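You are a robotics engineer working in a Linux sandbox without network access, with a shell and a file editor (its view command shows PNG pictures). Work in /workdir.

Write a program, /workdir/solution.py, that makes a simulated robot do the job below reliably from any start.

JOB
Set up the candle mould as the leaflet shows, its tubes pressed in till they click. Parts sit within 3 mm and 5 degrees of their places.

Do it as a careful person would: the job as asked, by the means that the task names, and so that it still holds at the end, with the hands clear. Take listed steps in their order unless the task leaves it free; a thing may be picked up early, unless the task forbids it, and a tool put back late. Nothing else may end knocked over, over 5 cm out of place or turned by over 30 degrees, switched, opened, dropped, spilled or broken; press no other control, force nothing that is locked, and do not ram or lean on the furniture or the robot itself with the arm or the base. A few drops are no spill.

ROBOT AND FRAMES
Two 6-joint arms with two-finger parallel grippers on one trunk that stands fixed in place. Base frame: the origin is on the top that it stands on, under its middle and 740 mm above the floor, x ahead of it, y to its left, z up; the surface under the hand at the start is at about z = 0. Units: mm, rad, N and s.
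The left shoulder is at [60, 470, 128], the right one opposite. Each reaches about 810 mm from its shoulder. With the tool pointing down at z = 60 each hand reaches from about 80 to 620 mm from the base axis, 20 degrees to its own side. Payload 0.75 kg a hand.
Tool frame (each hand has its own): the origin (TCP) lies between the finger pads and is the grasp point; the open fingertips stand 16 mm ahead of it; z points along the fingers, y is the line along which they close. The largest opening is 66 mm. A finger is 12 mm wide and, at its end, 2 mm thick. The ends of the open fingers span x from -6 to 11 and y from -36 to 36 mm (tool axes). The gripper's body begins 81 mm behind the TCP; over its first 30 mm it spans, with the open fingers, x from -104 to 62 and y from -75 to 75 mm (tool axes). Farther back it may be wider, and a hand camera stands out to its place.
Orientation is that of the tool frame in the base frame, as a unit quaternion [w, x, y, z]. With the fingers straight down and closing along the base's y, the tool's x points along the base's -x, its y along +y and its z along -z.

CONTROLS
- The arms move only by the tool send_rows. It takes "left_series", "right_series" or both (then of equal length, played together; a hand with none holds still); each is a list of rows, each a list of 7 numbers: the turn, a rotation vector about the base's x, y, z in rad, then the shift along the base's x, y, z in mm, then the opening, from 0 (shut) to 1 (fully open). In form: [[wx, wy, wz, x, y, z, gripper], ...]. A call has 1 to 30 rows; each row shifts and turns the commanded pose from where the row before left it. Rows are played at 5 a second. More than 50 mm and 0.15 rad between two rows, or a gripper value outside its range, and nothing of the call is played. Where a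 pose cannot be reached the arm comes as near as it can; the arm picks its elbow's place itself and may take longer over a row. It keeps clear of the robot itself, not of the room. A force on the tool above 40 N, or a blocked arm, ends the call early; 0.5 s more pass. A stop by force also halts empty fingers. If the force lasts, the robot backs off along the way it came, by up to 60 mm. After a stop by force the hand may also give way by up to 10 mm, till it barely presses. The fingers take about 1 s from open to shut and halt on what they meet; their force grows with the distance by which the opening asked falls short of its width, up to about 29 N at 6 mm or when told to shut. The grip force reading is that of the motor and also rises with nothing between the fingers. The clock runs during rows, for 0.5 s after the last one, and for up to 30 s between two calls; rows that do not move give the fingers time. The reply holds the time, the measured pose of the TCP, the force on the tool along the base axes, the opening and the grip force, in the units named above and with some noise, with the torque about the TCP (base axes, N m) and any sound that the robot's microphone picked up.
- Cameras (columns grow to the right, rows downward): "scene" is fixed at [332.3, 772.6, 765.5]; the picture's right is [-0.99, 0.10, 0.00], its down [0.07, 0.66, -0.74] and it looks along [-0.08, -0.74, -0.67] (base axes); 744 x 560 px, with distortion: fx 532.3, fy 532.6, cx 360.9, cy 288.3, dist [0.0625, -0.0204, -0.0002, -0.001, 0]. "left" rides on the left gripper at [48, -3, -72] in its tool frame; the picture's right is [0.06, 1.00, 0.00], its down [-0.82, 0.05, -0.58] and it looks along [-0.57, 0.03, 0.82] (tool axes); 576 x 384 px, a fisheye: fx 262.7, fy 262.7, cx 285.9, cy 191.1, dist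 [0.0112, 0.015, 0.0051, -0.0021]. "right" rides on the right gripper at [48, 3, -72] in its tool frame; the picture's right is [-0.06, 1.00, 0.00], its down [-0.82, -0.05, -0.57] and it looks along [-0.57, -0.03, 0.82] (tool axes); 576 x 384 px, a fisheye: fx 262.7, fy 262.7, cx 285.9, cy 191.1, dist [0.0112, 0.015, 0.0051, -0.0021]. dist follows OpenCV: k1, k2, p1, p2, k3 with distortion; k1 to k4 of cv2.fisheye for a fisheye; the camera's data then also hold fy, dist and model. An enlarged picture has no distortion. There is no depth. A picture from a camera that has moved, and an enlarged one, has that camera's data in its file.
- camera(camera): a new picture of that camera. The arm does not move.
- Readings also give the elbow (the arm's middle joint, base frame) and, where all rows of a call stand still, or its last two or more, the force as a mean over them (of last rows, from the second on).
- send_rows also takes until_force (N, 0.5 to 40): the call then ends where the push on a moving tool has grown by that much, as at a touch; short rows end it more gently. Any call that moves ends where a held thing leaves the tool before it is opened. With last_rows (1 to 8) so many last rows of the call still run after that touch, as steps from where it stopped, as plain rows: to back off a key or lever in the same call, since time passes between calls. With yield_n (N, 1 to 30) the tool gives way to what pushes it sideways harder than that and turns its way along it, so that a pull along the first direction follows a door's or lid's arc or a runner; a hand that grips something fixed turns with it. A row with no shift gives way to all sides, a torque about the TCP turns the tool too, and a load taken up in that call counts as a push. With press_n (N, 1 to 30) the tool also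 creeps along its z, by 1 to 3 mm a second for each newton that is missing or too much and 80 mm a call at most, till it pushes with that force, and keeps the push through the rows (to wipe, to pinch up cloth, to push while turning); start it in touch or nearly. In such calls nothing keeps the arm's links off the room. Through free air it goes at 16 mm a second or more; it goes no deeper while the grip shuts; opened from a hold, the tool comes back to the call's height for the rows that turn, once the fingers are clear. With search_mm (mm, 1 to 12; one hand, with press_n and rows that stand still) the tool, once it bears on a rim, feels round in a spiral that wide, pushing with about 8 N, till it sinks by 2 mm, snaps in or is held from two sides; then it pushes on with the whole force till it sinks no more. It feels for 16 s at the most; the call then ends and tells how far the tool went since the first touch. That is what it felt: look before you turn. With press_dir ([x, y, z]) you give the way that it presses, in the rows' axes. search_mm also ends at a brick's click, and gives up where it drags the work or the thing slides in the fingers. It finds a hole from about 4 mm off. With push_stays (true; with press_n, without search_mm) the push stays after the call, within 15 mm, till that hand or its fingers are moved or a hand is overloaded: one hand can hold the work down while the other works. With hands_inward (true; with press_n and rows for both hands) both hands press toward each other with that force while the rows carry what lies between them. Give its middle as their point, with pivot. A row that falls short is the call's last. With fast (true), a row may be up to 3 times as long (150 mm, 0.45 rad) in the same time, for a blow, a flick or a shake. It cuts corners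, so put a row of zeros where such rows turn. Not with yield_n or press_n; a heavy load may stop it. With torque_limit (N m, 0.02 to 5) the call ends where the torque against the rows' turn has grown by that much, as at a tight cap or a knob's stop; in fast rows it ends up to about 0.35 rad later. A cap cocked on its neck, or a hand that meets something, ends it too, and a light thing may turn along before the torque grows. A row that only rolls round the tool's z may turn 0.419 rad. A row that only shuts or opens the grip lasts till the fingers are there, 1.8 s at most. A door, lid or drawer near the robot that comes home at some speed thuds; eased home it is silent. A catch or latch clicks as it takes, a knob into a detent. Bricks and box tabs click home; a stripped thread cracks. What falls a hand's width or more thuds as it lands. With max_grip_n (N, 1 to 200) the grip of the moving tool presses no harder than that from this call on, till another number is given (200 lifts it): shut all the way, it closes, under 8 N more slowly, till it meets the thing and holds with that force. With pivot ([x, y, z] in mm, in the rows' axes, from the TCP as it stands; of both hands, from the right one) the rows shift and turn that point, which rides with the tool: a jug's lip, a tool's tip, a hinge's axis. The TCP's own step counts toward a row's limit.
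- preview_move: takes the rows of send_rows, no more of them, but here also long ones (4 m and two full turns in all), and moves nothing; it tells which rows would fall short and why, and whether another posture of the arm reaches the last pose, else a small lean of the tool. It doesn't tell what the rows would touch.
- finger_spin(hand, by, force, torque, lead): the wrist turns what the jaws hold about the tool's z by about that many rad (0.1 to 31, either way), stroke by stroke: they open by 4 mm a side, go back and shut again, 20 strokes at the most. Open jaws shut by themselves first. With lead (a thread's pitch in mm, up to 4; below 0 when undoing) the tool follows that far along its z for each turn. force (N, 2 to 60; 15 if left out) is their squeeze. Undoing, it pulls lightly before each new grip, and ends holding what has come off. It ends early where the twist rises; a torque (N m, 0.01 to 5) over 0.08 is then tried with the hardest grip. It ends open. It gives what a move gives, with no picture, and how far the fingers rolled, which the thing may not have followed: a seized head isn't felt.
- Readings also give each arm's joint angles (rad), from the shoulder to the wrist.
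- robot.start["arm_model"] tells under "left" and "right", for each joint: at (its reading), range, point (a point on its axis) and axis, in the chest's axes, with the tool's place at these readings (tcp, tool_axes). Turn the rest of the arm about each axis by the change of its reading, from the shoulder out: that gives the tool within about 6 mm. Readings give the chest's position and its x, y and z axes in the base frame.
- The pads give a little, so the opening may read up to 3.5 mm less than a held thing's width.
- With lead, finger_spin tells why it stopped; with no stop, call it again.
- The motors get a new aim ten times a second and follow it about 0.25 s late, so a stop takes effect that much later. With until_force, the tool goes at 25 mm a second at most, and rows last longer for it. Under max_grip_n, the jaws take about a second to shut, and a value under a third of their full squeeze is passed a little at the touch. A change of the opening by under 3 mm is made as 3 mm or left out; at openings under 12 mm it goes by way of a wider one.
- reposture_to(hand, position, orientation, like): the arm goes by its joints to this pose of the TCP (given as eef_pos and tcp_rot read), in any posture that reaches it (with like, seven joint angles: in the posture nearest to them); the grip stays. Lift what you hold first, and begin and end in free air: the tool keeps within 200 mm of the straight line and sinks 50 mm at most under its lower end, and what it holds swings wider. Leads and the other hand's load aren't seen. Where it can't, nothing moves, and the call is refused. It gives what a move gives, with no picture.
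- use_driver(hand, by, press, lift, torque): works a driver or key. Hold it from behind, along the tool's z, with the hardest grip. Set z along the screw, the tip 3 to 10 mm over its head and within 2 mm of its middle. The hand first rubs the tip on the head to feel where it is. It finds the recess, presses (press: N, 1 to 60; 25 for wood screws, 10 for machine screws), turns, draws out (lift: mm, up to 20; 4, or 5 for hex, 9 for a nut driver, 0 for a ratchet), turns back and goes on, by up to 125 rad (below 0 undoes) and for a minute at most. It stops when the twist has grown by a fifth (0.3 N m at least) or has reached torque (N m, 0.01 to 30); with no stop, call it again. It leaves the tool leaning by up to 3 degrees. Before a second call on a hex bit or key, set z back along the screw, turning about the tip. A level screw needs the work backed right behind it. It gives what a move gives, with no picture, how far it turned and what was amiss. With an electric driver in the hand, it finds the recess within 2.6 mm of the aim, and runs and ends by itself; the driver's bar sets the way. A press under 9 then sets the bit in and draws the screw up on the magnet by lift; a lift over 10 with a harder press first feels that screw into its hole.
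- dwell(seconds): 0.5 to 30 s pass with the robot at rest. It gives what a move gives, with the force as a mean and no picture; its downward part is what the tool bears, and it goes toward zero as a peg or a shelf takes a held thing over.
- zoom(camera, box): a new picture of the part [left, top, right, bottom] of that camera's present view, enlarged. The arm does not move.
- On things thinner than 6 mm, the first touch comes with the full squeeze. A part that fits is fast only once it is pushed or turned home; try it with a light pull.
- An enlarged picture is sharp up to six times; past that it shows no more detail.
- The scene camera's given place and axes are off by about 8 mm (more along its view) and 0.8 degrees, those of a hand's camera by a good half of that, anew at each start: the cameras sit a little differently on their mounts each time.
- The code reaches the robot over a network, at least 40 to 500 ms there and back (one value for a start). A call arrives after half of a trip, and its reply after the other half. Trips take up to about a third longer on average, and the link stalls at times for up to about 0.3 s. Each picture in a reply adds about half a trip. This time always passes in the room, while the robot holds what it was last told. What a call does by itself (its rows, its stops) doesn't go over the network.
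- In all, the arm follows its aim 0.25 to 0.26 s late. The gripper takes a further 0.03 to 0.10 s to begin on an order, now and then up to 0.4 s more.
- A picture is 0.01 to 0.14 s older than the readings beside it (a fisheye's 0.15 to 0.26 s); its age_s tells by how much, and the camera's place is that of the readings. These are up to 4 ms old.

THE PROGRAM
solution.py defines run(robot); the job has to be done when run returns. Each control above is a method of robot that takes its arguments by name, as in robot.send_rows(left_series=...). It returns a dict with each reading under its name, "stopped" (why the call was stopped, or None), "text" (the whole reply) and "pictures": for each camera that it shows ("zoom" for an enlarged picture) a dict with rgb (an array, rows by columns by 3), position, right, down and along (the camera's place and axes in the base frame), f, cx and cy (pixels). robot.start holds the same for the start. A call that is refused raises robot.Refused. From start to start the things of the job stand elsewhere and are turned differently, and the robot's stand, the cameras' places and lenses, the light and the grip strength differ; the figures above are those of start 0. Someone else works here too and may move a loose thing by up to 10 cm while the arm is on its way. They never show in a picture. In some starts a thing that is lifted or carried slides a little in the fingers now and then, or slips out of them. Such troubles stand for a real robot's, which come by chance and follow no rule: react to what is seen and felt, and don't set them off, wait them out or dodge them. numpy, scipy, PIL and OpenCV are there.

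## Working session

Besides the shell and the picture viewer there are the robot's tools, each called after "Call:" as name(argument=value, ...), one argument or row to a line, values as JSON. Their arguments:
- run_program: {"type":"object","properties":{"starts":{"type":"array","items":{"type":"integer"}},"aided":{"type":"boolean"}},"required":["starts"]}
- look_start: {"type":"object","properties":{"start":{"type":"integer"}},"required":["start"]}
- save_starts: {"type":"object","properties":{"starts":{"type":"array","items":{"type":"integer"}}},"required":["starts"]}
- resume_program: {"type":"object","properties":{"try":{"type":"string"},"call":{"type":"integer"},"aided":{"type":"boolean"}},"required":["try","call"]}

Start 0 reads:
clock: 0.0
left_eef_pos: [346.0, 68.6, 253.2]
left_tcp_rot: [-0.007, 0.004, 1.0, 0.01]
left_wrist_force: [0.8, -1.8, 0.8]
left_wrist_torque: [0.03, 0.04, 0.0]
left_opening: 66.1
left_grip_force: 0.1
left_joint angles: [0.951, 0.6, 0.0, 0.592, 0.002, 1.972, 0.944]
left_elbow: [186.9, 291.8, 342.0]
right_eef_pos: [347.8, -231.3, 254.8]
right_tcp_rot: [-0.008, -0.002, 1.0, -0.006]
right_wrist_force: [-0.5, 0.7, 0.3]
right_wrist_torque: [-0.01, -0.01, 0.0]
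right_opening: 66.1
right_grip_force: 0.0
right_joint angles: [0.691, 0.068, 0.0, 1.398, 0.0, 1.696, 0.688]
right_elbow: [120.9, -419.0, 423.1]
chest position: [0.0, -0.1, 128.0]
chest axes: [[1.0, -0.0002, 0.0], [0.0002, 1.0, 0.0], [0.0, 0.0, 1.0]]
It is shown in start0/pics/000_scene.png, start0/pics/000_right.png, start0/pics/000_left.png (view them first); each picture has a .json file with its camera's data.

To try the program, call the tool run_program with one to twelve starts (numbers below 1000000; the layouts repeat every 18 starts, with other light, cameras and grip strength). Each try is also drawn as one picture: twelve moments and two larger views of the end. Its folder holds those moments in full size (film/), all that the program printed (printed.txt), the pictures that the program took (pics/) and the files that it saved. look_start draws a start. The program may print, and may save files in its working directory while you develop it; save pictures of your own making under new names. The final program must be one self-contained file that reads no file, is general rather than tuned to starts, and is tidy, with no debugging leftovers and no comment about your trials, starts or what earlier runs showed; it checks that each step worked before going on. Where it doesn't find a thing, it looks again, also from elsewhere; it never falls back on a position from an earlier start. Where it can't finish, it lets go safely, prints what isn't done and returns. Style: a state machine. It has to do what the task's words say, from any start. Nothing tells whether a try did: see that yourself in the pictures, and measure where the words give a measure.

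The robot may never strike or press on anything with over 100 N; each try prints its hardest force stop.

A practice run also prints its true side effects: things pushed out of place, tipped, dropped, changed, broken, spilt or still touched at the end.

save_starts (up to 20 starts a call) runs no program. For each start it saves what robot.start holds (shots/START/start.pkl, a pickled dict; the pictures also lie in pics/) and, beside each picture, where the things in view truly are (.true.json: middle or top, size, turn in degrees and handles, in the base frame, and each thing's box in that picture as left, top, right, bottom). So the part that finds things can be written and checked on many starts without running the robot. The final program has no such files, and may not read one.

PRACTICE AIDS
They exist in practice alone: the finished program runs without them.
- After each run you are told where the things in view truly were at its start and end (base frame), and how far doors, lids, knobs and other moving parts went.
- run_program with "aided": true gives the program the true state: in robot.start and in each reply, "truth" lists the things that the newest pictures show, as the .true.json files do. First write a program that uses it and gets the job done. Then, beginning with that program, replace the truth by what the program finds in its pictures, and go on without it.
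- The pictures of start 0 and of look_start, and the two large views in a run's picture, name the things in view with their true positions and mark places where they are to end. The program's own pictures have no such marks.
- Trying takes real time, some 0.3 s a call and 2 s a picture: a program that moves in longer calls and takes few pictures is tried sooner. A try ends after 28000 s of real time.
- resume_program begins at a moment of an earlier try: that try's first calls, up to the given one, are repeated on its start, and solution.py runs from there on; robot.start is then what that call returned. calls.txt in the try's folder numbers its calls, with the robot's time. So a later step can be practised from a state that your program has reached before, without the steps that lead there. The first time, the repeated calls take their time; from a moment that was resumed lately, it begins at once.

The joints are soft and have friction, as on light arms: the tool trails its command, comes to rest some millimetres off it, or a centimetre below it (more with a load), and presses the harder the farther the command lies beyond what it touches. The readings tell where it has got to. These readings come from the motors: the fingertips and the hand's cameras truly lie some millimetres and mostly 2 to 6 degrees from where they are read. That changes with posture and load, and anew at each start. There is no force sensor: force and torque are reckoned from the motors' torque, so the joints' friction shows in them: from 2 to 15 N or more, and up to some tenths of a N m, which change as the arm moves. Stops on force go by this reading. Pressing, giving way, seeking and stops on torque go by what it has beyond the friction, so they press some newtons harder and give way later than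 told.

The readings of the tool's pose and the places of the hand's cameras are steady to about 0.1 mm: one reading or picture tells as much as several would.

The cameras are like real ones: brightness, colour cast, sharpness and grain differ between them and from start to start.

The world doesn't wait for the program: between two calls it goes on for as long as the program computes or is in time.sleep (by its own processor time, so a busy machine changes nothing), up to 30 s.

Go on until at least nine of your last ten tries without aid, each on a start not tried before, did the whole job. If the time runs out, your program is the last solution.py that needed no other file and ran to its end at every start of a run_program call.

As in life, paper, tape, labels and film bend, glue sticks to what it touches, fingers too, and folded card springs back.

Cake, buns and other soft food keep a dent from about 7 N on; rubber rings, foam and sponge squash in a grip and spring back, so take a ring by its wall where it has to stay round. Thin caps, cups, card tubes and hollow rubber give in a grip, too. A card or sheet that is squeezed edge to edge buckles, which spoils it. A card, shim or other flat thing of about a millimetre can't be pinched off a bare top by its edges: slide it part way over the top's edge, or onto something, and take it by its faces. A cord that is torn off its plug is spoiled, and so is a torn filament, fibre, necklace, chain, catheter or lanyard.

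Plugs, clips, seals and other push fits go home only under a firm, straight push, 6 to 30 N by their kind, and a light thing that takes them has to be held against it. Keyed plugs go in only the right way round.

```bash
cd /workdir; ls -laR . | head -50; cat start0/pics/*.json; nproc; free -g; python3 -V
```

```text
.:
total 16
drwxr-xr-x  4 agent agent 4096 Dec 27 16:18 .
drwxr-xr-x 22 root  root  4096 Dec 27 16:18 ..
drwxr-xr-x  2 agent agent 4096 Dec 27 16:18 pics
drwxr-xr-x  3 agent agent 4096 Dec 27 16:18 start0

./pics:
total 8
drwxr-xr-x 2 agent agent 4096 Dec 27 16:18 .
drwxr-xr-x 4 agent agent 4096 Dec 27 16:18 ..

./start0:
total 12
drwxr-xr-x 3 agent agent 4096 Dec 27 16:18 .
drwxr-xr-x 4 agent agent 4096 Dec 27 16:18 ..
drwxr-xr-x 2 agent agent 4096 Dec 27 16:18 pics

./start0/pics:
total 1172
drwxr-xr-x 2 agent agent   4096 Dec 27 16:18 .
drwxr-xr-x 3 agent agent   4096 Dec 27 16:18 ..
-rw-r--r-- 1 agent agent    267 Jan  1  1970 000_left.json
-rw-r--r-- 1 agent agent 304255 Jan  1  1970 000_left.png
-rw-r--r-- 1 agent agent    271 Jan  1  1970 000_right.json
-rw-r--r-- 1 agent agent 274844 Jan  1  1970 000_right.png
-rw-r--r-- 1 agent agent    274 Jan  1  1970 000_scene.json
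-rw-r--r-- 1 agent agent 593472 Jan  1  1970 000_scene.png
{"position": [299.6, 64.0, 325.7], "right": [-0.0524, 0.9984, 0.0199], "down": [0.8243, 0.032, 0.5652], "along": [0.5636, 0.046, -0.8247], "f": 262.7, "cx": 285.9, "cy": 191.1, "fy": 262.7, "dist": [0.0112, 0.015, 0.0051, -0.0021], "model": "fisheye", "age_s": 0.195}{"position": [301.7, -227.5, 327.5], "right": [0.0564, 0.9984, -0.013], "down": [0.8255, -0.0393, 0.563], "along": [0.5615, -0.0425, -0.8263], "f": 262.7, "cx": 285.9, "cy": 191.1, "fy": 262.7, "dist": [0.0112, 0.015, 0.0051, -0.0021], "model": "fisheye", "age_s": 0.222}{"position": [332.3, 772.6, 765.5], "right": [-0.9948, 0.1021, 0.0], "down": [0.0682, 0.6649, -0.7438], "along": [-0.0759, -0.7399, -0.6684], "f": 532.3, "cx": 360.9, "cy": 288.3, "fy": 532.6, "dist": [0.0625, -0.0204, -0.0002, -0.001, 0], "model": "radial", "age_s": 0.019}2
               total        used        free      shared  buff/cache   available
Mem:               3           0           3           0           0           3
Swap:              0           0           0
Python 3.13.15
```

View /workdir/start0/pics/000_scene.png

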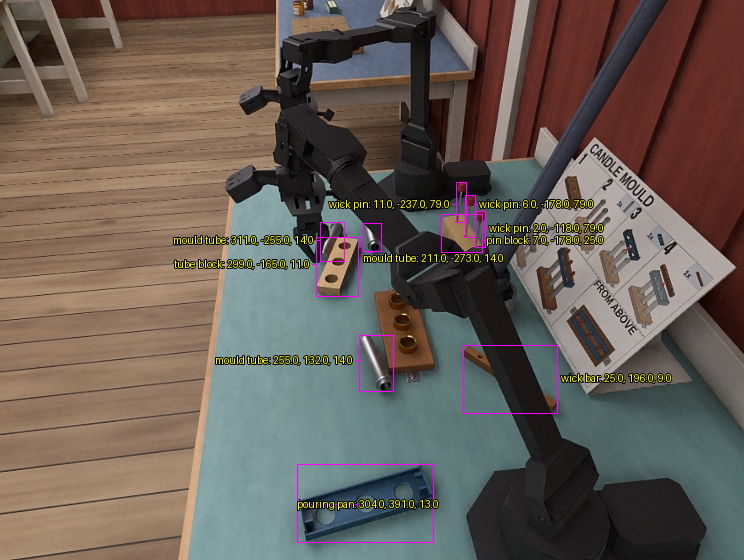

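View /workdir/start0/pics/000_right.png

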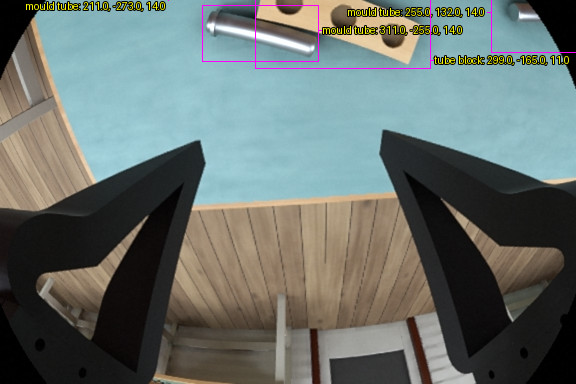

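View /workdir/start0/pics/000_left.png

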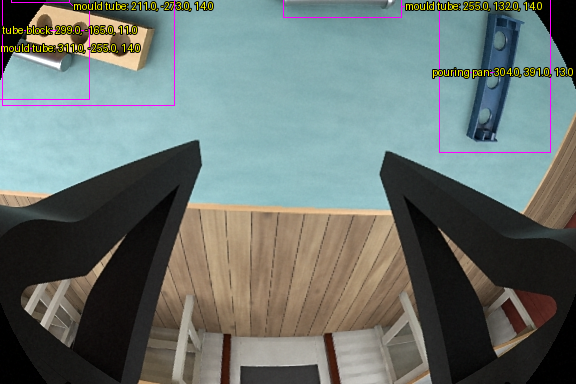

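Call:
save_starts(
  starts=[0,1,2,3,4,5,6,7,8,9,10,11,12,13,14,15,16,17],
)

```text
shots/0: start.pkl, pics/000_scene.true.json, pics/000_right.true.json, pics/000_left.true.json
shots/1: start.pkl, pics/000_scene.true.json, pics/000_right.true.json, pics/000_left.true.json
shots/2: start.pkl, pics/000_scene.true.json, pics/000_right.true.json, pics/000_left.true.json
shots/3: start.pkl, pics/000_scene.true.json, pics/000_right.true.json, pics/000_left.true.json
shots/4: start.pkl, pics/000_scene.true.json, pics/000_right.true.json, pics/000_left.true.json
shots/5: start.pkl, pics/000_scene.true.json, pics/000_right.true.json, pics/000_left.true.json
shots/6: start.pkl, pics/000_scene.true.json, pics/000_right.true.json, pics/000_left.true.json
shots/7: start.pkl, pics/000_scene.true.json, pics/000_right.true.json, pics/000_left.true.json
shots/8: start.pkl, pics/000_scene.true.json, pics/000_right.true.json, pics/000_left.true.json
shots/9: start.pkl, pics/000_scene.true.json, pics/000_right.true.json, pics/000_left.true.json
shots/10: start.pkl, pics/000_scene.true.json, pics/000_right.true.json, pics/000_left.true.json
shots/11: start.pkl, pics/000_scene.true.json, pics/000_right.true.json, pics/000_left.true.json
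shots/12: start.pkl, pics/000_scene.true.json, pics/000_right.true.json, pics/000_left.true.json
shots/13: start.pkl, pics/000_scene.true.json, pics/000_right.true.json, pics/000_left.true.json
shots/14: start.pkl, pics/000_scene.true.json, pics/000_right.true.json, pics/000_left.true.json
shots/15: start.pkl, pics/000_scene.true.json, pics/000_right.true.json, pics/000_left.true.json
shots/16: start.pkl, pics/000_scene.true.json, pics/000_right.true.json, pics/000_left.true.json
shots/17: start.pkl, pics/000_scene.true.json, pics/000_right.true.json, pics/000_left.true.json
```

Call:
look_start(
  start=1,
)

```text
clock: 0.0
left_eef_pos: [396.2, 469.2, 273.1]
left_tcp_rot: [-0.01, 0.003, 1.0, 0.001]
left_wrist_force: [0.1, -0.1, 0.0]
left_wrist_torque: [-0.01, -0.01, 0.0]
left_opening: 66.0
left_grip_force: 0.0
left_joint angles: [0.003, -0.056, 0.0, 1.487, -0.002, 1.731, -0.003]
left_elbow: [102.9, 470.0, 431.2]
right_eef_pos: [337.0, -445.0, 279.9]
right_tcp_rot: [-0.009, -0.001, 1.0, -0.002]
right_wrist_force: [0.0, -0.2, 0.8]
right_wrist_torque: [0.01, -0.02, 0.03]
right_opening: 66.0
right_grip_force: 0.0
right_joint angles: [0.091, -0.244, 0.0, 1.662, -0.002, 1.744, 0.089]
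right_elbow: [45.0, -471.0, 434.1]
chest position: [0.2, -0.1, 128.0]
chest axes: [[1.0, 0.0, 0.0], [0.0, 1.0, 0.0], [0.0, 0.0, 1.0]]
pictures: runs/002_start1/pics/000_scene.png, runs/002_start1/pics/000_right.png, runs/002_start1/pics/000_left.png
```

```bash
cd /workdir; ls -R shots/0; cat shots/0/pics/000_scene.true.json; echo; python3 -c "
import pickle
d=pickle.load(open('shots/0/start.pkl','rb'))
for k,v in d.items():
    if k=='pictures':
        for c,p in v.items(): print(c,{a:(b if a!='rgb' else b.shape) for a,b in p.items()})
    else: print(k,':',v)
"
```

```text
shots/0:
pics
start.pkl

shots/0/pics:
000_left.json
000_left.png
000_left.true.json
000_right.json
000_right.png
000_right.true.json
000_scene.json
000_scene.png
000_scene.true.json
{"time_s": 0.0, "things": [{"name": "pouring pan", "centre": [304.0, 391.0, 13.0], "size": [190.0, 54.0, 25.0], "yaw": 9.0, "tilt": 0, "foot_top_z": [0.0, 25.0], "box": [297, 464, 433, 542]}, {"name": "wick bar", "centre": [25.0, 196.0, 9.0], "size": [181.0, 16.0, 18.0], "yaw": 128.0, "tilt": 0, "foot_top_z": [0.0, 18.0], "box": [463, 345, 557, 413]}, {"name": "wick pin", "centre": [11.0, -237.0, 79.0], "size": [16.0, 16.0, 148.0], "yaw": 95.0, "tilt": 1, "foot_top_z": [5.0, 153.0], "box": [456, 182, 466, 222]}, {"name": "wick pin", "centre": [6.0, -178.0, 79.0], "size": [16.0, 16.0, 148.0], "yaw": 95.0, "tilt": 1, "foot_top_z": [5.0, 153.0], "box": [465, 195, 475, 237]}, {"name": "wick pin", "centre": [2.0, -118.0, 79.0], "size": [16.0, 16.0, 148.0], "yaw": 95.0, "tilt": 1, "foot_top_z": [5.0, 153.0], "box": [475, 211, 485, 247]}, {"name": "mould tube", "centre": [311.0, -255.0, 14.0], "size": [33.0, 31.0, 120.0], "yaw": -22.0, "tilt": 89, "foot_top_z": [-3.0, 32.0], "box": [320, 222, 344, 261]}, {"name": "mould tube",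 "centre": [211.0, -273.0, 14.0], "size": [33.0, 31.0, 120.0], "yaw": -178.0, "tilt": 89, "foot_top_z": [-3.0, 32.0], "box": [363, 223, 381, 251]}, {"name": "mould tube", "centre": [255.0, 132.0, 14.0], "size": [33.0, 31.0, 120.0], "yaw": -169.0, "tilt": 89, "foot_top_z": [-3.0, 32.0], "box": [359, 335, 393, 391]}, {"name": "tube block", "centre": [299.0, -165.0, 11.0], "size": [180.0, 50.0, 22.0], "yaw": 71.0, "tilt": 0, "foot_top_z": [0.0, 22.0], "box": [316, 237, 358, 296]}, {"name": "pin block", "centre": [7.0, -178.0, 25.0], "size": [170.0, 50.0, 50.0], "yaw": 94.0, "tilt": 0, "foot_top_z": [0.0, 50.0], "box": [441, 214, 482, 252]}]}
stopped : None
text : clock: 0.0
left_eef_pos: [346.0, 68.6, 253.2]
left_tcp_rot: [-0.007, 0.004, 1.0, 0.01]
left_wrist_force: [0.8, -1.8, 0.8]
left_wrist_torque: [0.03, 0.04, 0.0]
left_opening: 66.1
left_grip_force: 0.1
left_joint angles: [0.951, 0.6, 0.0, 0.592, 0.002, 1.972, 0.944]
left_elbow: [186.9, 291.8, 342.0]
right_eef_pos: [347.8, -231.3, 254.8]
right_tcp_rot: [-0.008, -0.002, 1.0, -0.006]
right_wrist_force: [-0.5, 0.7, 0.3]
right_wrist_torque: [-0.01, -0.01, 0.0]
right_opening: 66.1
right_grip_force: 0.0
right_joint angles: [0.691, 0.068, 0.0, 1.398, 0.0, 1.696, 0.688]
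right_elbow: [120.9, -419.0, 423.1]
chest position: [0.0, -0.1, 128.0]
chest axes: [[1.0, -0.0002, 0.0], [0.0002, 1.0, 0.0], [0.0, 0.0, 1.0]]
clock : 0.0
left_eef_pos : [346.0, 68.6, 253.2]
left_tcp_rot : [-0.007, 0.004, 1.0, 0.01]
left_wrist_force : [0.8, -1.8, 0.8]
left_wrist_torque : [0.03, 0.04, 0.0]
left_opening : 66.1
left_grip_force : 0.1
left_joint angles : [0.951, 0.6, 0.0, 0.592, 0.002, 1.972, 0.944]
left_elbow : [186.9, 291.8, 342.0]
right_eef_pos : [347.8, -231.3, 254.8]
right_tcp_rot : [-0.008, -0.002, 1.0, -0.006]
right_wrist_force : [-0.5, 0.7, 0.3]
right_wrist_torque : [-0.01, -0.01, 0.0]
right_opening : 66.1
right_grip_force : 0.0
right_joint angles : [0.691, 0.068, 0.0, 1.398, 0.0, 1.696, 0.688]
right_elbow : [120.9, -419.0, 423.1]
chest position : [0.0, -0.1, 128.0]
chest axes : [[1.0, -0.0002, 0.0], [0.0002, 1.0, 0.0], [0.0, 0.0, 1.0]]
scene {'position': array([332.3, 772.6, 765.5]), 'right': array([-0.9948,  0.1021,  0.    ]), 'down': array([ 0.0682,  0.6649, -0.7438]), 'along': array([-0.0759, -0.7399, -0.6684]), 'f': 532.3, 'cx': 360.9, 'cy': 288.3, 'fy': 532.6, 'dist': array([ 0.0625, -0.0204, -0.0002, -0.001 ,  0.    ]), 'model': 'radial', 'age_s': 0.019, 'rgb': (560, 744, 3)}
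right {'position': array([ 301.7, -227.5,  327.5]), 'right': array([ 0.0564,  0.9984, -0.013 ]), 'down': array([ 0.8255, -0.0393,  0.563 ]), 'along': array([ 0.5615, -0.0425, -0.8263]), 'f': 262.7, 'cx': 285.9, 'cy': 191.1, 'fy': 262.7, 'dist': array([ 0.0112,  0.015 ,  0.0051, -0.0021]), 'model': 'fisheye', 'age_s': 0.222, 'rgb': (384, 576, 3)}
left {'position': array([299.6,  64. , 325.7]), 'right': array([-0.0524,  0.9984,  0.0199]), 'down': array([0.8243, 0.032 , 0.5652]), 'along': array([ 0.5636,  0.046 , -0.8247]), 'f': 262.7, 'cx': 285.9, 'cy': 191.1, 'fy': 262.7, 'dist': array([ 0.0112,  0.015 ,  0.0051, -0.0021]), 'model': 'fisheye', 'age_s': 0.195, 'rgb': (384, 576, 3)}
arm_model : {'left': {'at': [0.95138, 0.60074, 0.0, 0.59184, 0.00105, 1.9724, 0.9444], 'range': [[-3.05433, 3.05433], [-1.81514, 1.22173], [0.0, 0.0], [0.03491, 3.10669], [-3.05433, 3.05433], [-1.8326, 2.19911], [-3.05433, 3.05433]], 'point': [[60.0, 470.0, -48.0], [60.0, 470.0, 0.0], [60.0, 470.0, 0.0], [187.0, 291.9, 213.8], [294.9, 140.6, 287.7], [348.9, 64.9, 324.6], [347.4, 66.9, 219.9]], 'axis': [[0.0, 0.0, -1.0], [0.8142, 0.5806, 0.0], [0.0, 0.0, 0.0], [0.8142, 0.5806, 0.0], [-0.5396, 0.7567, -0.3692], [0.8144, 0.5803, -0.001], [0.0145, -0.0186, 0.9997]], 'slides': [False, False, False, False, False, False, False], 'tcp': [346.0, 68.6, 124.9], 'tool_axes': [[-0.9999, 0.0064, 0.0138], [0.0066, 0.9998, 0.0185], [-0.0137, 0.0185, -0.9997]]}, 'right': {'at': [0.69202, 0.06754, 0.0, 1.39871, 0.0007, 1.69611, 0.68714], 'range': [[-3.05433, 3.05433], [-1.81514, 1.22173], [0.0, 0.0], [0.03491, 3.10669], [-3.05433, 3.05433], [-1.8326, 2.19911], [-3.05433, 3.05433]], 'point': [[60.0, -470.0, -48.0], [60.0, -470.0, 0.0], [60.0, -470.0, 0.0], [121.3, -419.2, 295.3], [274.5, -292.2, 316.2], [351.1, -228.8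, 326.6], [349.3, -230.1, 221.9]], 'axis': [[0.0, 0.0, 1.0], [-0.6381, 0.77, 0.0], [0.0, 0.0, 0.0], [-0.6381, 0.77, 0.0], [0.7658, 0.6346, 0.1043], [-0.6382, 0.7699, 0.0007], [-0.0165, -0.0128, -0.9998]], 'slides': [False, False, False, False, False, False, False], 'tcp': [347.8, -231.3, 126.9], 'tool_axes': [[-0.9999, -0.0041, 0.0158], [-0.0043, 0.9999, -0.0127], [-0.0158, -0.0128, -0.9998]]}}
```

View /workdir/runs/002_start1/pics/000_scene.png

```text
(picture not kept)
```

```bash
cd /workdir; mkdir -p tmp; cat > tmp/tile.py <<'E'
import pickle, json, numpy as np, cv2
for g in range(5):
    ims=[]
    for s in range(g*4,min(18,g*4+4)):
        d=pickle.load(open(f'shots/{s}/start.pkl','rb'))
        im=d['pictures']['scene']['rgb'][:,:,::-1].copy()
        cv2.putText(im,str(s),(10,30),0,1,(0,255,255),2)
        ims.append(cv2.resize(im,(744,560)))
    while len(ims)<4: ims.append(ims[0]*0)
    cv2.imwrite(f'tmp/tile{g}.png',np.vstack([np.hstack(ims[:2]),np.hstack(ims[2:])]))
for s in range(18):
    d=pickle.load(open(f'shots/{s}/start.pkl','rb'))
    p=d['pictures']['scene']
    print(s,p['position'],p['along'],p['f'],p['rgb'].shape,d['left_eef_pos'],d['right_eef_pos'],d['chest position'], d['arm_model']['left']['point'][1])
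    seen={}
    for c in ('scene','left','right'):
        for t in json.load(open(f'shots/{s}/pics/000_{c}.true.json'))['things']:
            seen[(t['name'],tuple(t['centre']))]=t
    for k in sorted(seen):
        t=seen[k]; print('    ',t['name'],t['centre'],t['size'],t['yaw'],t['tilt'])
E
python3 tmp/tile.py
```

```text
0 [332.3 772.6 765.5] [-0.0759 -0.7399 -0.6684] 532.3 (560, 744, 3) [346.0, 68.6, 253.2] [347.8, -231.3, 254.8] [0.0, -0.1, 128.0] [60.0, 470.0, 0.0]
     mould tube [211.0, -273.0, 14.0] [33.0, 31.0, 120.0] -178.0 89
     mould tube [255.0, 132.0, 14.0] [33.0, 31.0, 120.0] -169.0 89
     mould tube [311.0, -255.0, 14.0] [33.0, 31.0, 120.0] -22.0 89
     pin block [7.0, -178.0, 25.0] [170.0, 50.0, 50.0] 94.0 0
     pouring pan [304.0, 391.0, 13.0] [190.0, 54.0, 25.0] 9.0 0
     tube block [299.0, -165.0, 11.0] [180.0, 50.0, 22.0] 71.0 0
     wick bar [25.0, 196.0, 9.0] [181.0, 16.0, 18.0] 128.0 0
     wick pin [2.0, -118.0, 79.0] [16.0, 16.0, 148.0] 95.0 1
     wick pin [6.0, -178.0, 79.0] [16.0, 16.0, 148.0] 95.0 1
     wick pin [11.0, -237.0, 79.0] [16.0, 16.0, 148.0] 95.0 1
1 [  969.1 -1277.7  1056.3] [-0.39    0.7268 -0.5654] 761.7 (560, 744, 3) [396.2, 469.2, 273.1] [337.0, -445.0, 279.9] [0.2, -0.1, 128.0] [60.0, 470.0, 0.0]
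     mould tube [-34.0, -180.0, 14.0] [33.0, 31.0, 120.0] -14.0 89
     mould tube [164.0, -308.0, 14.0] [33.0, 31.0, 120.0] 7.0 89
     mould tube [267.0, -430.0, 14.0] [33.0, 31.0, 120.0] 90.0 89
     pin block [100.0, -250.0, 25.0] [170.0, 50.0, 50.0] 90.0 0
     pouring pan [328.0, 230.0, 13.0] [190.0, 54.0, 25.0] -2.0 0
     tube block [220.0, -270.0, 11.0] [180.0, 50.0, 22.0] 90.0 0
     wick bar [145.0, 138.0, 9.0] [181.0, 16.0, 18.0] 15.0 0
     wick pin [99.0, -309.0, 79.0] [16.0, 16.0, 148.0] 90.0 1
     wick pin [99.0, -249.0, 79.0] [16.0, 16.0, 148.0] 90.0 1
2 [-92.1 528.8 945.2] [ 0.276 -0.421 -0.864] 525.8 (560, 744, 3) [378.1, 401.9, 255.5] [286.4, -22.5, 252.6] [-0.1, -0.0, 128.0] [60.0, 470.0, 0.0]
     leaflet [700.0, 19.0, 133.0] [420.0, 193.0, 265.0] -93.0 0
     mould tube [281.0, 491.0, 14.0] [33.0, 31.0, 120.0] 47.0 89
     mould tube [381.0, 284.0, 14.0] [33.0, 31.0, 120.0] 167.0 89
     mould tube [418.0, 178.0, 14.0] [33.0, 31.0, 120.0] -110.0 89
     pin block [525.0, 202.0, 25.0] [170.0, 50.0, 50.0] -99.0 0
     pouring pan [194.0, -308.0, 13.0] [190.0, 54.0, 25.0] 135.0 0
     tube block [280.0, 320.0, 11.0] [180.0, 50.0, 22.0] -90.0 0
     wick bar [438.0, -158.0, 9.0] [181.0, 16.0, 18.0] -161.0 0
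     wick pin [517.0, 142.0, 79.0] [16.0, 16.0, 148.0] -99.0 1
     wick pin [526.0, 201.0, 79.0] [16.0, 16.0, 148.0] -99.0 1
     wick pin [536.0, 261.0, 79.0] [16.0, 16.0, 148.0] -99.0 1
3 [-434.3 -893.9  843.6] [ 0.541   0.6787 -0.4967] 761.7 (560, 744, 3) [319.8, 151.6, 254.5] [334.5, -111.4, 253.5] [-0.2, -0.2, 128.1] [60.0, 470.0, 0.0]
     leaflet [691.0, -141.0, 133.0] [420.0, 193.0, 265.0] -89.0 0
     mould tube [149.0, 165.0, 14.0] [33.0, 31.0, 120.0] 32.0 89
     mould tube [280.0, 378.0, 14.0] [33.0, 31.0, 120.0] 95.0 89
     mould tube [527.0, 340.0, 14.0] [33.0, 31.0, 120.0] 25.0 89
     pin block [487.0, 175.0, 25.0] [170.0, 50.0, 50.0] -119.0 0
     pouring pan [283.0, -318.0, 13.0] [190.0, 54.0, 25.0] 135.0 0
     tube block [280.0, 220.0, 11.0] [180.0, 50.0, 22.0] -90.0 0
     wick bar [170.0, -18.0, 9.0] [181.0, 16.0, 18.0] 100.0 0
     wick pin [458.0, 122.0, 79.0] [16.0, 16.0, 148.0] -119.0 1
     wick pin [487.0, 174.0, 79.0] [16.0, 16.0, 148.0] -119.0 1
     wick pin [517.0, 226.0, 79.0] [16.0, 16.0, 148.0] -119.0 1
4 [-135.4 -516.2  990.2] [ 0.3759  0.4787 -0.7934] 674.7 (560, 744, 3) [342.7, 240.4, 255.1] [345.3, -68.8, 252.9] [0.0, 0.2, 127.8] [60.0, 470.0, 0.0]
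     leaflet [568.0, -71.0, 133.0] [420.0, 193.0, 265.0] -98.0 0
     mould tube [148.0, -31.0, 14.0] [33.0, 31.0, 120.0] -66.0 89
     mould tube [243.0, -46.0, 14.0] [33.0, 31.0, 120.0] -10.0 89
     mould tube [253.0, 402.0, 14.0] [33.0, 31.0, 120.0] 21.0 89
     pin block [373.0, 187.0, 25.0] [170.0, 50.0, 50.0] -102.0 0
     pouring pan [198.0, -256.0, 13.0] [190.0, 54.0, 25.0] 122.0 0
     tube block [280.0, 220.0, 11.0] [180.0, 50.0, 22.0] -90.0 0
     wick bar [387.0, -409.0, 9.0] [181.0, 16.0, 18.0] 123.0 0
     wick pin [362.0, 127.0, 79.0] [16.0, 16.0, 148.0] -102.0 1
     wick pin [374.0, 186.0, 79.0] [16.0, 16.0, 148.0] -102.0 1
     wick pin [387.0, 245.0, 79.0] [16.0, 16.0, 148.0] -102.0 1
5 [-117.9 -942.3 1088.9] [ 0.3283  0.662  -0.6738] 761.7 (560, 744, 3) [313.6, 163.5, 254.4] [334.9, -108.2, 253.4] [-0.0, 0.2, 128.1] [60.0, 470.0, 0.0]
     leaflet [667.0, -29.0, 133.0] [420.0, 193.0, 265.0] -77.0 0
     mould tube [164.0, -2.0, 14.0] [33.0, 31.0, 120.0] -53.0 89
     mould tube [185.0, 186.0, 14.0] [33.0, 31.0, 120.0] 163.0 89
     mould tube [325.0, 101.0, 14.0] [33.0, 31.0, 120.0] -83.0 88
     pin block [381.0, 251.0, 25.0] [170.0, 50.0, 50.0] -67.0 0
     pouring pan [492.0, -353.0, 13.0] [190.0, 54.0, 25.0] 157.0 0
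     tube block [280.0, 220.0, 11.0] [180.0, 50.0, 22.0] -90.0 0
     wick bar [391.0, -218.0, 9.0] [181.0, 16.0, 18.0] 167.0 0
     wick pin [359.0, 306.0, 79.0] [16.0, 16.0, 148.0] -67.0 1
     wick pin [383.0, 251.0, 79.0] [16.0, 16.0, 148.0] -67.0 1
     wick pin [407.0, 196.0, 79.0] [16.0, 16.0, 148.0] -67.0 1
6 [ -64.3  745.5 1094.1] [ 0.2418 -0.6309 -0.7372] 761.7 (560, 744, 3) [312.1, 166.7, 254.8] [330.8, -120.3, 253.5] [-0.0, -0.1, 127.9] [60.0, 470.0, 0.0]
     leaflet [669.0, 22.0, 133.0] [420.0, 193.0, 265.0] -85.0 0
     mould tube [214.0, -71.0, 14.0] [33.0, 31.0, 120.0] -3.0 89
     mould tube [214.0, 35.0, 14.0] [33.0, 31.0, 120.0] -35.0 89
     mould tube [246.0, 104.0, 60.0] [33.0, 31.0, 120.0] 52.0 0
     pin block [432.0, 180.0, 25.0] [170.0, 50.0, 50.0] -81.0 0
     pouring pan [152.0, -255.0, 13.0] [190.0, 54.0, 25.0] -11.0 0
     tube block [280.0, 320.0, 11.0] [180.0, 50.0, 22.0] -90.0 0
     wick bar [334.0, -180.0, 9.0] [181.0, 16.0, 18.0] 130.0 0
     wick pin [424.0, 238.0, 79.0] [16.0, 16.0, 148.0] -81.0 1
     wick pin [434.0, 179.0, 79.0] [16.0, 16.0, 148.0] -81.0 1
     wick pin [443.0, 120.0, 79.0] [16.0, 16.0, 148.0] -81.0 1
7 [-259.3 -460.2  858.8] [ 0.5467  0.4861 -0.6818] 601.8 (560, 744, 3) [284.1, 212.0, 301.1] [300.3, -469.5, 324.5] [0.1, 0.1, 127.9] [60.0, 470.0, 0.0]
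     mould tube [129.0, 315.0, 14.0] [33.0, 31.0, 120.0] -52.0 89
     mould tube [300.0, 187.0, 14.0] [33.0, 31.0, 120.0] 94.0 89
     mould tube [369.0, 496.0, 14.0] [33.0, 31.0, 120.0] 141.0 89
     pin block [484.0, 261.0, 25.0] [170.0, 50.0, 50.0] -113.0 0
     pouring pan [183.0, -248.0, 13.0] [190.0, 54.0, 25.0] -74.0 0
     tube block [280.0, 320.0, 11.0] [180.0, 50.0, 22.0] -90.0 0
     wick bar [156.0, 9.0, 9.0] [181.0, 16.0, 18.0] -23.0 0
     wick pin [462.0, 205.0, 79.0] [16.0, 16.0, 148.0] -113.0 1
     wick pin [485.0, 260.0, 79.0] [16.0, 16.0, 148.0] -113.0 1
     wick pin [509.0, 315.0, 79.0] [16.0, 16.0, 148.0] -113.0 1
8 [  26.8  717.3 1092.5] [ 0.2343 -0.561  -0.794 ] 761.7 (560, 744, 3) [326.9, 134.6, 253.9] [330.3, -124.0, 253.6] [0.0, 0.2, 127.9] [60.0, 470.0, 0.0]
     leaflet [677.0, 26.0, 133.0] [420.0, 193.0, 265.0] -92.0 0
     mould tube [181.0, 41.0, 14.0] [33.0, 31.0, 120.0] -122.0 89
     mould tube [468.0, 39.0, 14.0] [33.0, 31.0, 120.0] -91.0 89
     mould tube [481.0, 272.0, 14.0] [33.0, 31.0, 120.0] -129.0 89
     pin block [357.0, 195.0, 25.0] [170.0, 50.0, 50.0] -91.0 0
     pouring pan [332.0, -291.0, 13.0] [190.0, 54.0, 25.0] 103.0 0
     tube block [280.0, 220.0, 11.0] [180.0, 50.0, 22.0] -90.0 0
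     wick bar [122.0, -112.0, 9.0] [181.0, 16.0, 18.0] -113.0 0
     wick pin [358.0, 134.0, 79.0] [16.0, 16.0, 148.0] -91.0 1
     wick pin [358.0, 194.0, 79.0] [16.0, 16.0, 148.0] -91.0 1
     wick pin [359.0, 254.0, 79.0] [16.0, 16.0, 148.0] -91.0 1
9 [167.9 447.3 884.8] [ 0.1232 -0.5269 -0.841 ] 619.1 (560, 744, 3) [297.4, 192.3, 255.0] [327.5, -130.3, 254.1] [0.1, -0.1, 128.0] [60.0, 470.0, 0.0]
     leaflet [711.0, -124.0, 133.0] [420.0, 193.0, 265.0] -91.0 0
     mould tube [160.0, 140.0, 14.0] [33.0, 31.0, 120.0] 169.0 89
     mould tube [231.0, 47.0, 14.0] [33.0, 31.0, 120.0] -50.0 89
     mould tube [369.0, 174.0, 14.0] [33.0, 31.0, 120.0] 163.0 89
     pin block [493.0, 123.0, 25.0] [170.0, 50.0, 50.0] -118.0 0
     pouring pan [165.0, -116.0, 13.0] [190.0, 54.0, 25.0] 78.0 0
     tube block [280.0, 220.0, 11.0] [180.0, 50.0, 22.0] -90.0 0
     wick bar [303.0, -361.0, 9.0] [181.0, 16.0, 18.0] 17.0 0
     wick pin [465.0, 69.0, 79.0] [16.0, 16.0, 148.0] -118.0 1
     wick pin [494.0, 122.0, 79.0] [16.0, 16.0, 148.0] -118.0 1
     wick pin [522.0, 175.0, 79.0] [16.0, 16.0, 148.0] -118.0 1
10 [-213.2  620.5  812.7] [ 0.2991 -0.6299 -0.7168] 692.7 (560, 744, 3) [330.4, 299.6, 301.3] [286.9, -23.4, 252.8] [-0.0, -0.2, 127.9] [60.0, 470.0, 0.0]
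     leaflet [543.0, -115.0, 133.0] [420.0, 193.0, 265.0] -91.0 0
     mould tube [66.0, 152.0, 14.0] [33.0, 31.0, 120.0] 167.0 89
     mould tube [179.0, 339.0, 14.0] [33.0, 31.0, 120.0] -118.0 89
     mould tube [311.0, -20.0, 14.0] [33.0, 31.0, 120.0] -157.0 89
     pin block [306.0, 149.0, 25.0] [170.0, 50.0, 50.0] -79.0 0
     pouring pan [47.0, -281.0, 13.0] [190.0, 54.0, 25.0] -1.0 0
     tube block [180.0, 220.0, 11.0] [180.0, 50.0, 22.0] -90.0 0
     wick bar [343.0, -187.0, 9.0] [181.0, 16.0, 18.0] 110.0 0
     wick pin [296.0, 208.0, 79.0] [16.0, 16.0, 148.0] -79.0 1
     wick pin [308.0, 149.0, 79.0] [16.0, 16.0, 148.0] -79.0 1
     wick pin [320.0, 90.0, 79.0] [16.0, 16.0, 148.0] -79.0 1
11 [-394.3 -786.6  953.6] [ 0.5144  0.6045 -0.6082] 761.7 (560, 744, 3) [309.6, 282.7, 315.8] [285.9, -24.5, 252.9] [0.0, -0.2, 128.1] [60.0, 470.0, 0.0]
     leaflet [662.0, -68.0, 133.0] [420.0, 193.0, 265.0] -90.0 0
     mould tube [223.0, 121.0, 60.0] [33.0, 31.0, 120.0] 147.0 0
     mould tube [401.0, 8.0, 14.0] [33.0, 31.0, 120.0] -105.0 89
     mould tube [448.0, 142.0, 14.0] [33.0, 31.0, 120.0] 154.0 89
     pin block [326.0, 294.0, 25.0] [170.0, 50.0, 50.0] -79.0 0
     pouring pan [272.0, -362.0, 13.0] [190.0, 54.0, 25.0] 150.0 0
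     tube block [230.0, 270.0, 11.0] [180.0, 50.0, 22.0] -90.0 0
     wick bar [409.0, -190.0, 9.0] [181.0, 16.0, 18.0] 62.0 0
     wick pin [316.0, 352.0, 79.0] [16.0, 16.0, 148.0] -79.0 1
     wick pin [328.0, 293.0, 79.0] [16.0, 16.0, 148.0] -79.0 1
     wick pin [339.0, 235.0, 79.0] [16.0, 16.0, 148.0] -79.0 1
12 [ -639.4 -1463.1  1483.8] [ 0.4354  0.6577 -0.6147] 761.7 (560, 744, 3) [343.2, 239.2, 254.4] [337.6, -99.5, 253.4] [0.1, -0.0, 127.9] [60.0, 470.0, 0.0]
     leaflet [658.0, 0.0, 133.0] [420.0, 193.0, 265.0] -93.0 0
     mould tube [118.0, 41.0, 14.0] [33.0, 31.0, 120.0] 3.0 89
     mould tube [329.0, 270.0, 14.0] [33.0, 31.0, 120.0] -178.0 89
     mould tube [478.0, 258.0, 14.0] [33.0, 31.0, 120.0] 144.0 89
     pin block [400.0, 200.0, 25.0] [170.0, 50.0, 50.0] -90.0 0
     pouring pan [161.0, -269.0, 13.0] [190.0, 54.0, 25.0] -110.0 0
     tube block [280.0, 220.0, 11.0] [180.0, 50.0, 22.0] -90.0 0
     wick bar [365.0, -290.0, 9.0] [181.0, 16.0, 18.0] 147.0 0
     wick pin [401.0, 139.0, 79.0] [16.0, 16.0, 148.0] -90.0 1
     wick pin [401.0, 199.0, 79.0] [16.0, 16.0, 148.0] -90.0 1
     wick pin [401.0, 259.0, 79.0] [16.0, 16.0, 148.0] -90.0 1
13 [-397.2  536.1  683.8] [ 0.6121 -0.576  -0.5417] 654.0 (560, 744, 3) [362.3, 261.7, 254.9] [341.7, -84.4, 252.7] [-0.1, -0.0, 128.0] [60.0, 470.0, 0.0]
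     leaflet [671.0, -56.0, 133.0] [420.0, 193.0, 265.0] -85.0 0
     mould tube [117.0, 122.0, 14.0] [33.0, 31.0, 120.0] 163.0 89
     mould tube [375.0, 377.0, 14.0] [33.0, 31.0, 120.0] 35.0 89
     mould tube [510.0, 137.0, 14.0] [33.0, 31.0, 120.0] -176.0 89
     pin block [380.0, 156.0, 25.0] [170.0, 50.0, 50.0] -79.0 0
     pouring pan [125.0, -220.0, 13.0] [190.0, 54.0, 25.0] -66.0 0
     tube block [280.0, 220.0, 11.0] [180.0, 50.0, 22.0] -90.0 0
     wick bar [366.0, -288.0, 9.0] [181.0, 16.0, 18.0] -148.0 0
     wick pin [370.0, 214.0, 79.0] [16.0, 16.0, 148.0] -79.0 1
     wick pin [381.0, 155.0, 79.0] [16.0, 16.0, 148.0] -79.0 1
     wick pin [392.0, 97.0, 79.0] [16.0, 16.0, 148.0] -79.0 1
14 [   9.8 -513.4  899. ] [ 0.2948  0.4994 -0.8147] 490.1 (560, 744, 3) [328.2, 259.1, 275.8] [344.6, -72.8, 253.0] [-0.2, 0.1, 127.9] [60.0, 470.0, 0.0]
     leaflet [632.0, -113.0, 133.0] [420.0, 193.0, 265.0] -81.0 0
     mould tube [186.0, 29.0, 14.0] [33.0, 31.0, 120.0] -12.0 89
     mould tube [243.0, 161.0, 14.0] [33.0, 31.0, 120.0] 90.0 88
     mould tube [418.0, 133.0, 14.0] [33.0, 31.0, 120.0] 81.0 89
     pin block [417.0, 261.0, 25.0] [170.0, 50.0, 50.0] -54.0 0
     pouring pan [161.0, -279.0, 13.0] [190.0, 54.0, 25.0] -80.0 0
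     tube block [230.0, 270.0, 11.0] [180.0, 50.0, 22.0] -90.0 0
     wick bar [359.0, -273.0, 9.0] [181.0, 16.0, 18.0] 130.0 0
     wick pin [383.0, 310.0, 79.0] [16.0, 16.0, 148.0] -54.0 1
     wick pin [418.0, 262.0, 79.0] [16.0, 16.0, 148.0] -54.0 1
     wick pin [453.0, 213.0, 79.0] [16.0, 16.0, 148.0] -54.0 1
15 [  -3.2  842.5 1096.4] [ 0.1999 -0.6318 -0.7489] 761.7 (560, 744, 3) [343.4, 82.6, 253.1] [295.8, -194.7, 308.6] [-0.0, 0.0, 128.1] [60.0, 470.0, 0.0]
     leaflet [713.0, -126.0, 133.0] [420.0, 193.0, 265.0] -89.0 0
     mould tube [160.0, -3.0, 14.0] [33.0, 31.0, 120.0] -58.0 89
     mould tube [169.0, 277.0, 14.0] [33.0, 31.0, 120.0] 18.0 89
     mould tube [495.0, 344.0, 14.0] [33.0, 31.0, 120.0] 124.0 89
     pin block [397.0, 88.0, 25.0] [170.0, 50.0, 50.0] -71.0 0
     pouring pan [299.0, -337.0, 13.0] [190.0, 54.0, 25.0] -135.0 0
     tube block [280.0, 220.0, 11.0] [180.0, 50.0, 22.0] -90.0 0
     wick bar [501.0, -132.0, 9.0] [181.0, 16.0, 18.0] 170.0 0
     wick pin [380.0, 145.0, 79.0] [16.0, 16.0, 148.0] -71.0 1
     wick pin [399.0, 88.0, 79.0] [16.0, 16.0, 148.0] -71.0 1
     wick pin [418.0, 31.0, 79.0] [16.0, 16.0, 148.0] -71.0 1
16 [ 771.3 -912.9  831.4] [-0.4025  0.7119 -0.5755] 761.7 (560, 744, 3) [300.4, 469.2, 323.9] [251.2, -335.3, 371.8] [-0.0, -0.1, 128.0] [60.0, 470.0, 0.0]
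     mould tube [210.0, -83.0, 14.0] [33.0, 31.0, 120.0] 156.0 89
     mould tube [317.0, 32.0, 14.0] [33.0, 31.0, 120.0] 105.0 89
     mould tube [355.0, -257.0, 14.0] [33.0, 31.0, 120.0] -87.0 89
     pin block [42.0, -245.0, 25.0] [170.0, 50.0, 50.0] 106.0 0
     pouring pan [331.0, 244.0, 13.0] [190.0, 54.0, 25.0] 112.0 0
     tube block [170.0, -270.0, 11.0] [180.0, 50.0, 22.0] 90.0 0
     wick bar [-17.0, 169.0, 9.0] [181.0, 16.0, 18.0] 10.0 0
     wick pin [24.0, -187.0, 79.0] [16.0, 16.0, 148.0] 106.0 1
     wick pin [41.0, -245.0, 79.0] [16.0, 16.0, 148.0] 106.0 1
     wick pin [57.0, -302.0, 79.0] [16.0, 16.0, 148.0] 106.0 1
17 [-28.3 652.9 835.4] [ 0.2294 -0.592  -0.7726] 577.1 (560, 744, 3) [307.5, 175.4, 254.2] [345.8, -63.8, 253.2] [-0.1, 0.1, 128.0] [60.0, 470.0, 0.0]
     leaflet [666.0, 9.0, 133.0] [420.0, 193.0, 265.0] -79.0 0
     mould tube [209.0, 385.0, 14.0] [33.0, 31.0, 120.0] -167.0 89
     mould tube [382.0, -179.0, 14.0] [33.0, 31.0, 120.0] 81.0 89
     mould tube [401.0, 281.0, 14.0] [33.0, 31.0, 120.0] 9.0 89
     pin block [468.0, 101.0, 25.0] [170.0, 50.0, 50.0] -91.0 0
     pouring pan [190.0, -224.0, 13.0] [190.0, 54.0, 25.0] 104.0 0
     tube block [280.0, 220.0, 11.0] [180.0, 50.0, 22.0] -90.0 0
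     wick bar [432.0, -234.0, 9.0] [181.0, 16.0, 18.0] -131.0 0
     wick pin [468.0, 40.0, 79.0] [16.0, 16.0, 148.0] -91.0 1
     wick pin [469.0, 100.0, 79.0] [16.0, 16.0, 148.0] -91.0 1
     wick pin [470.0, 160.0, 79.0] [16.0, 16.0, 148.0] -91.0 1
```

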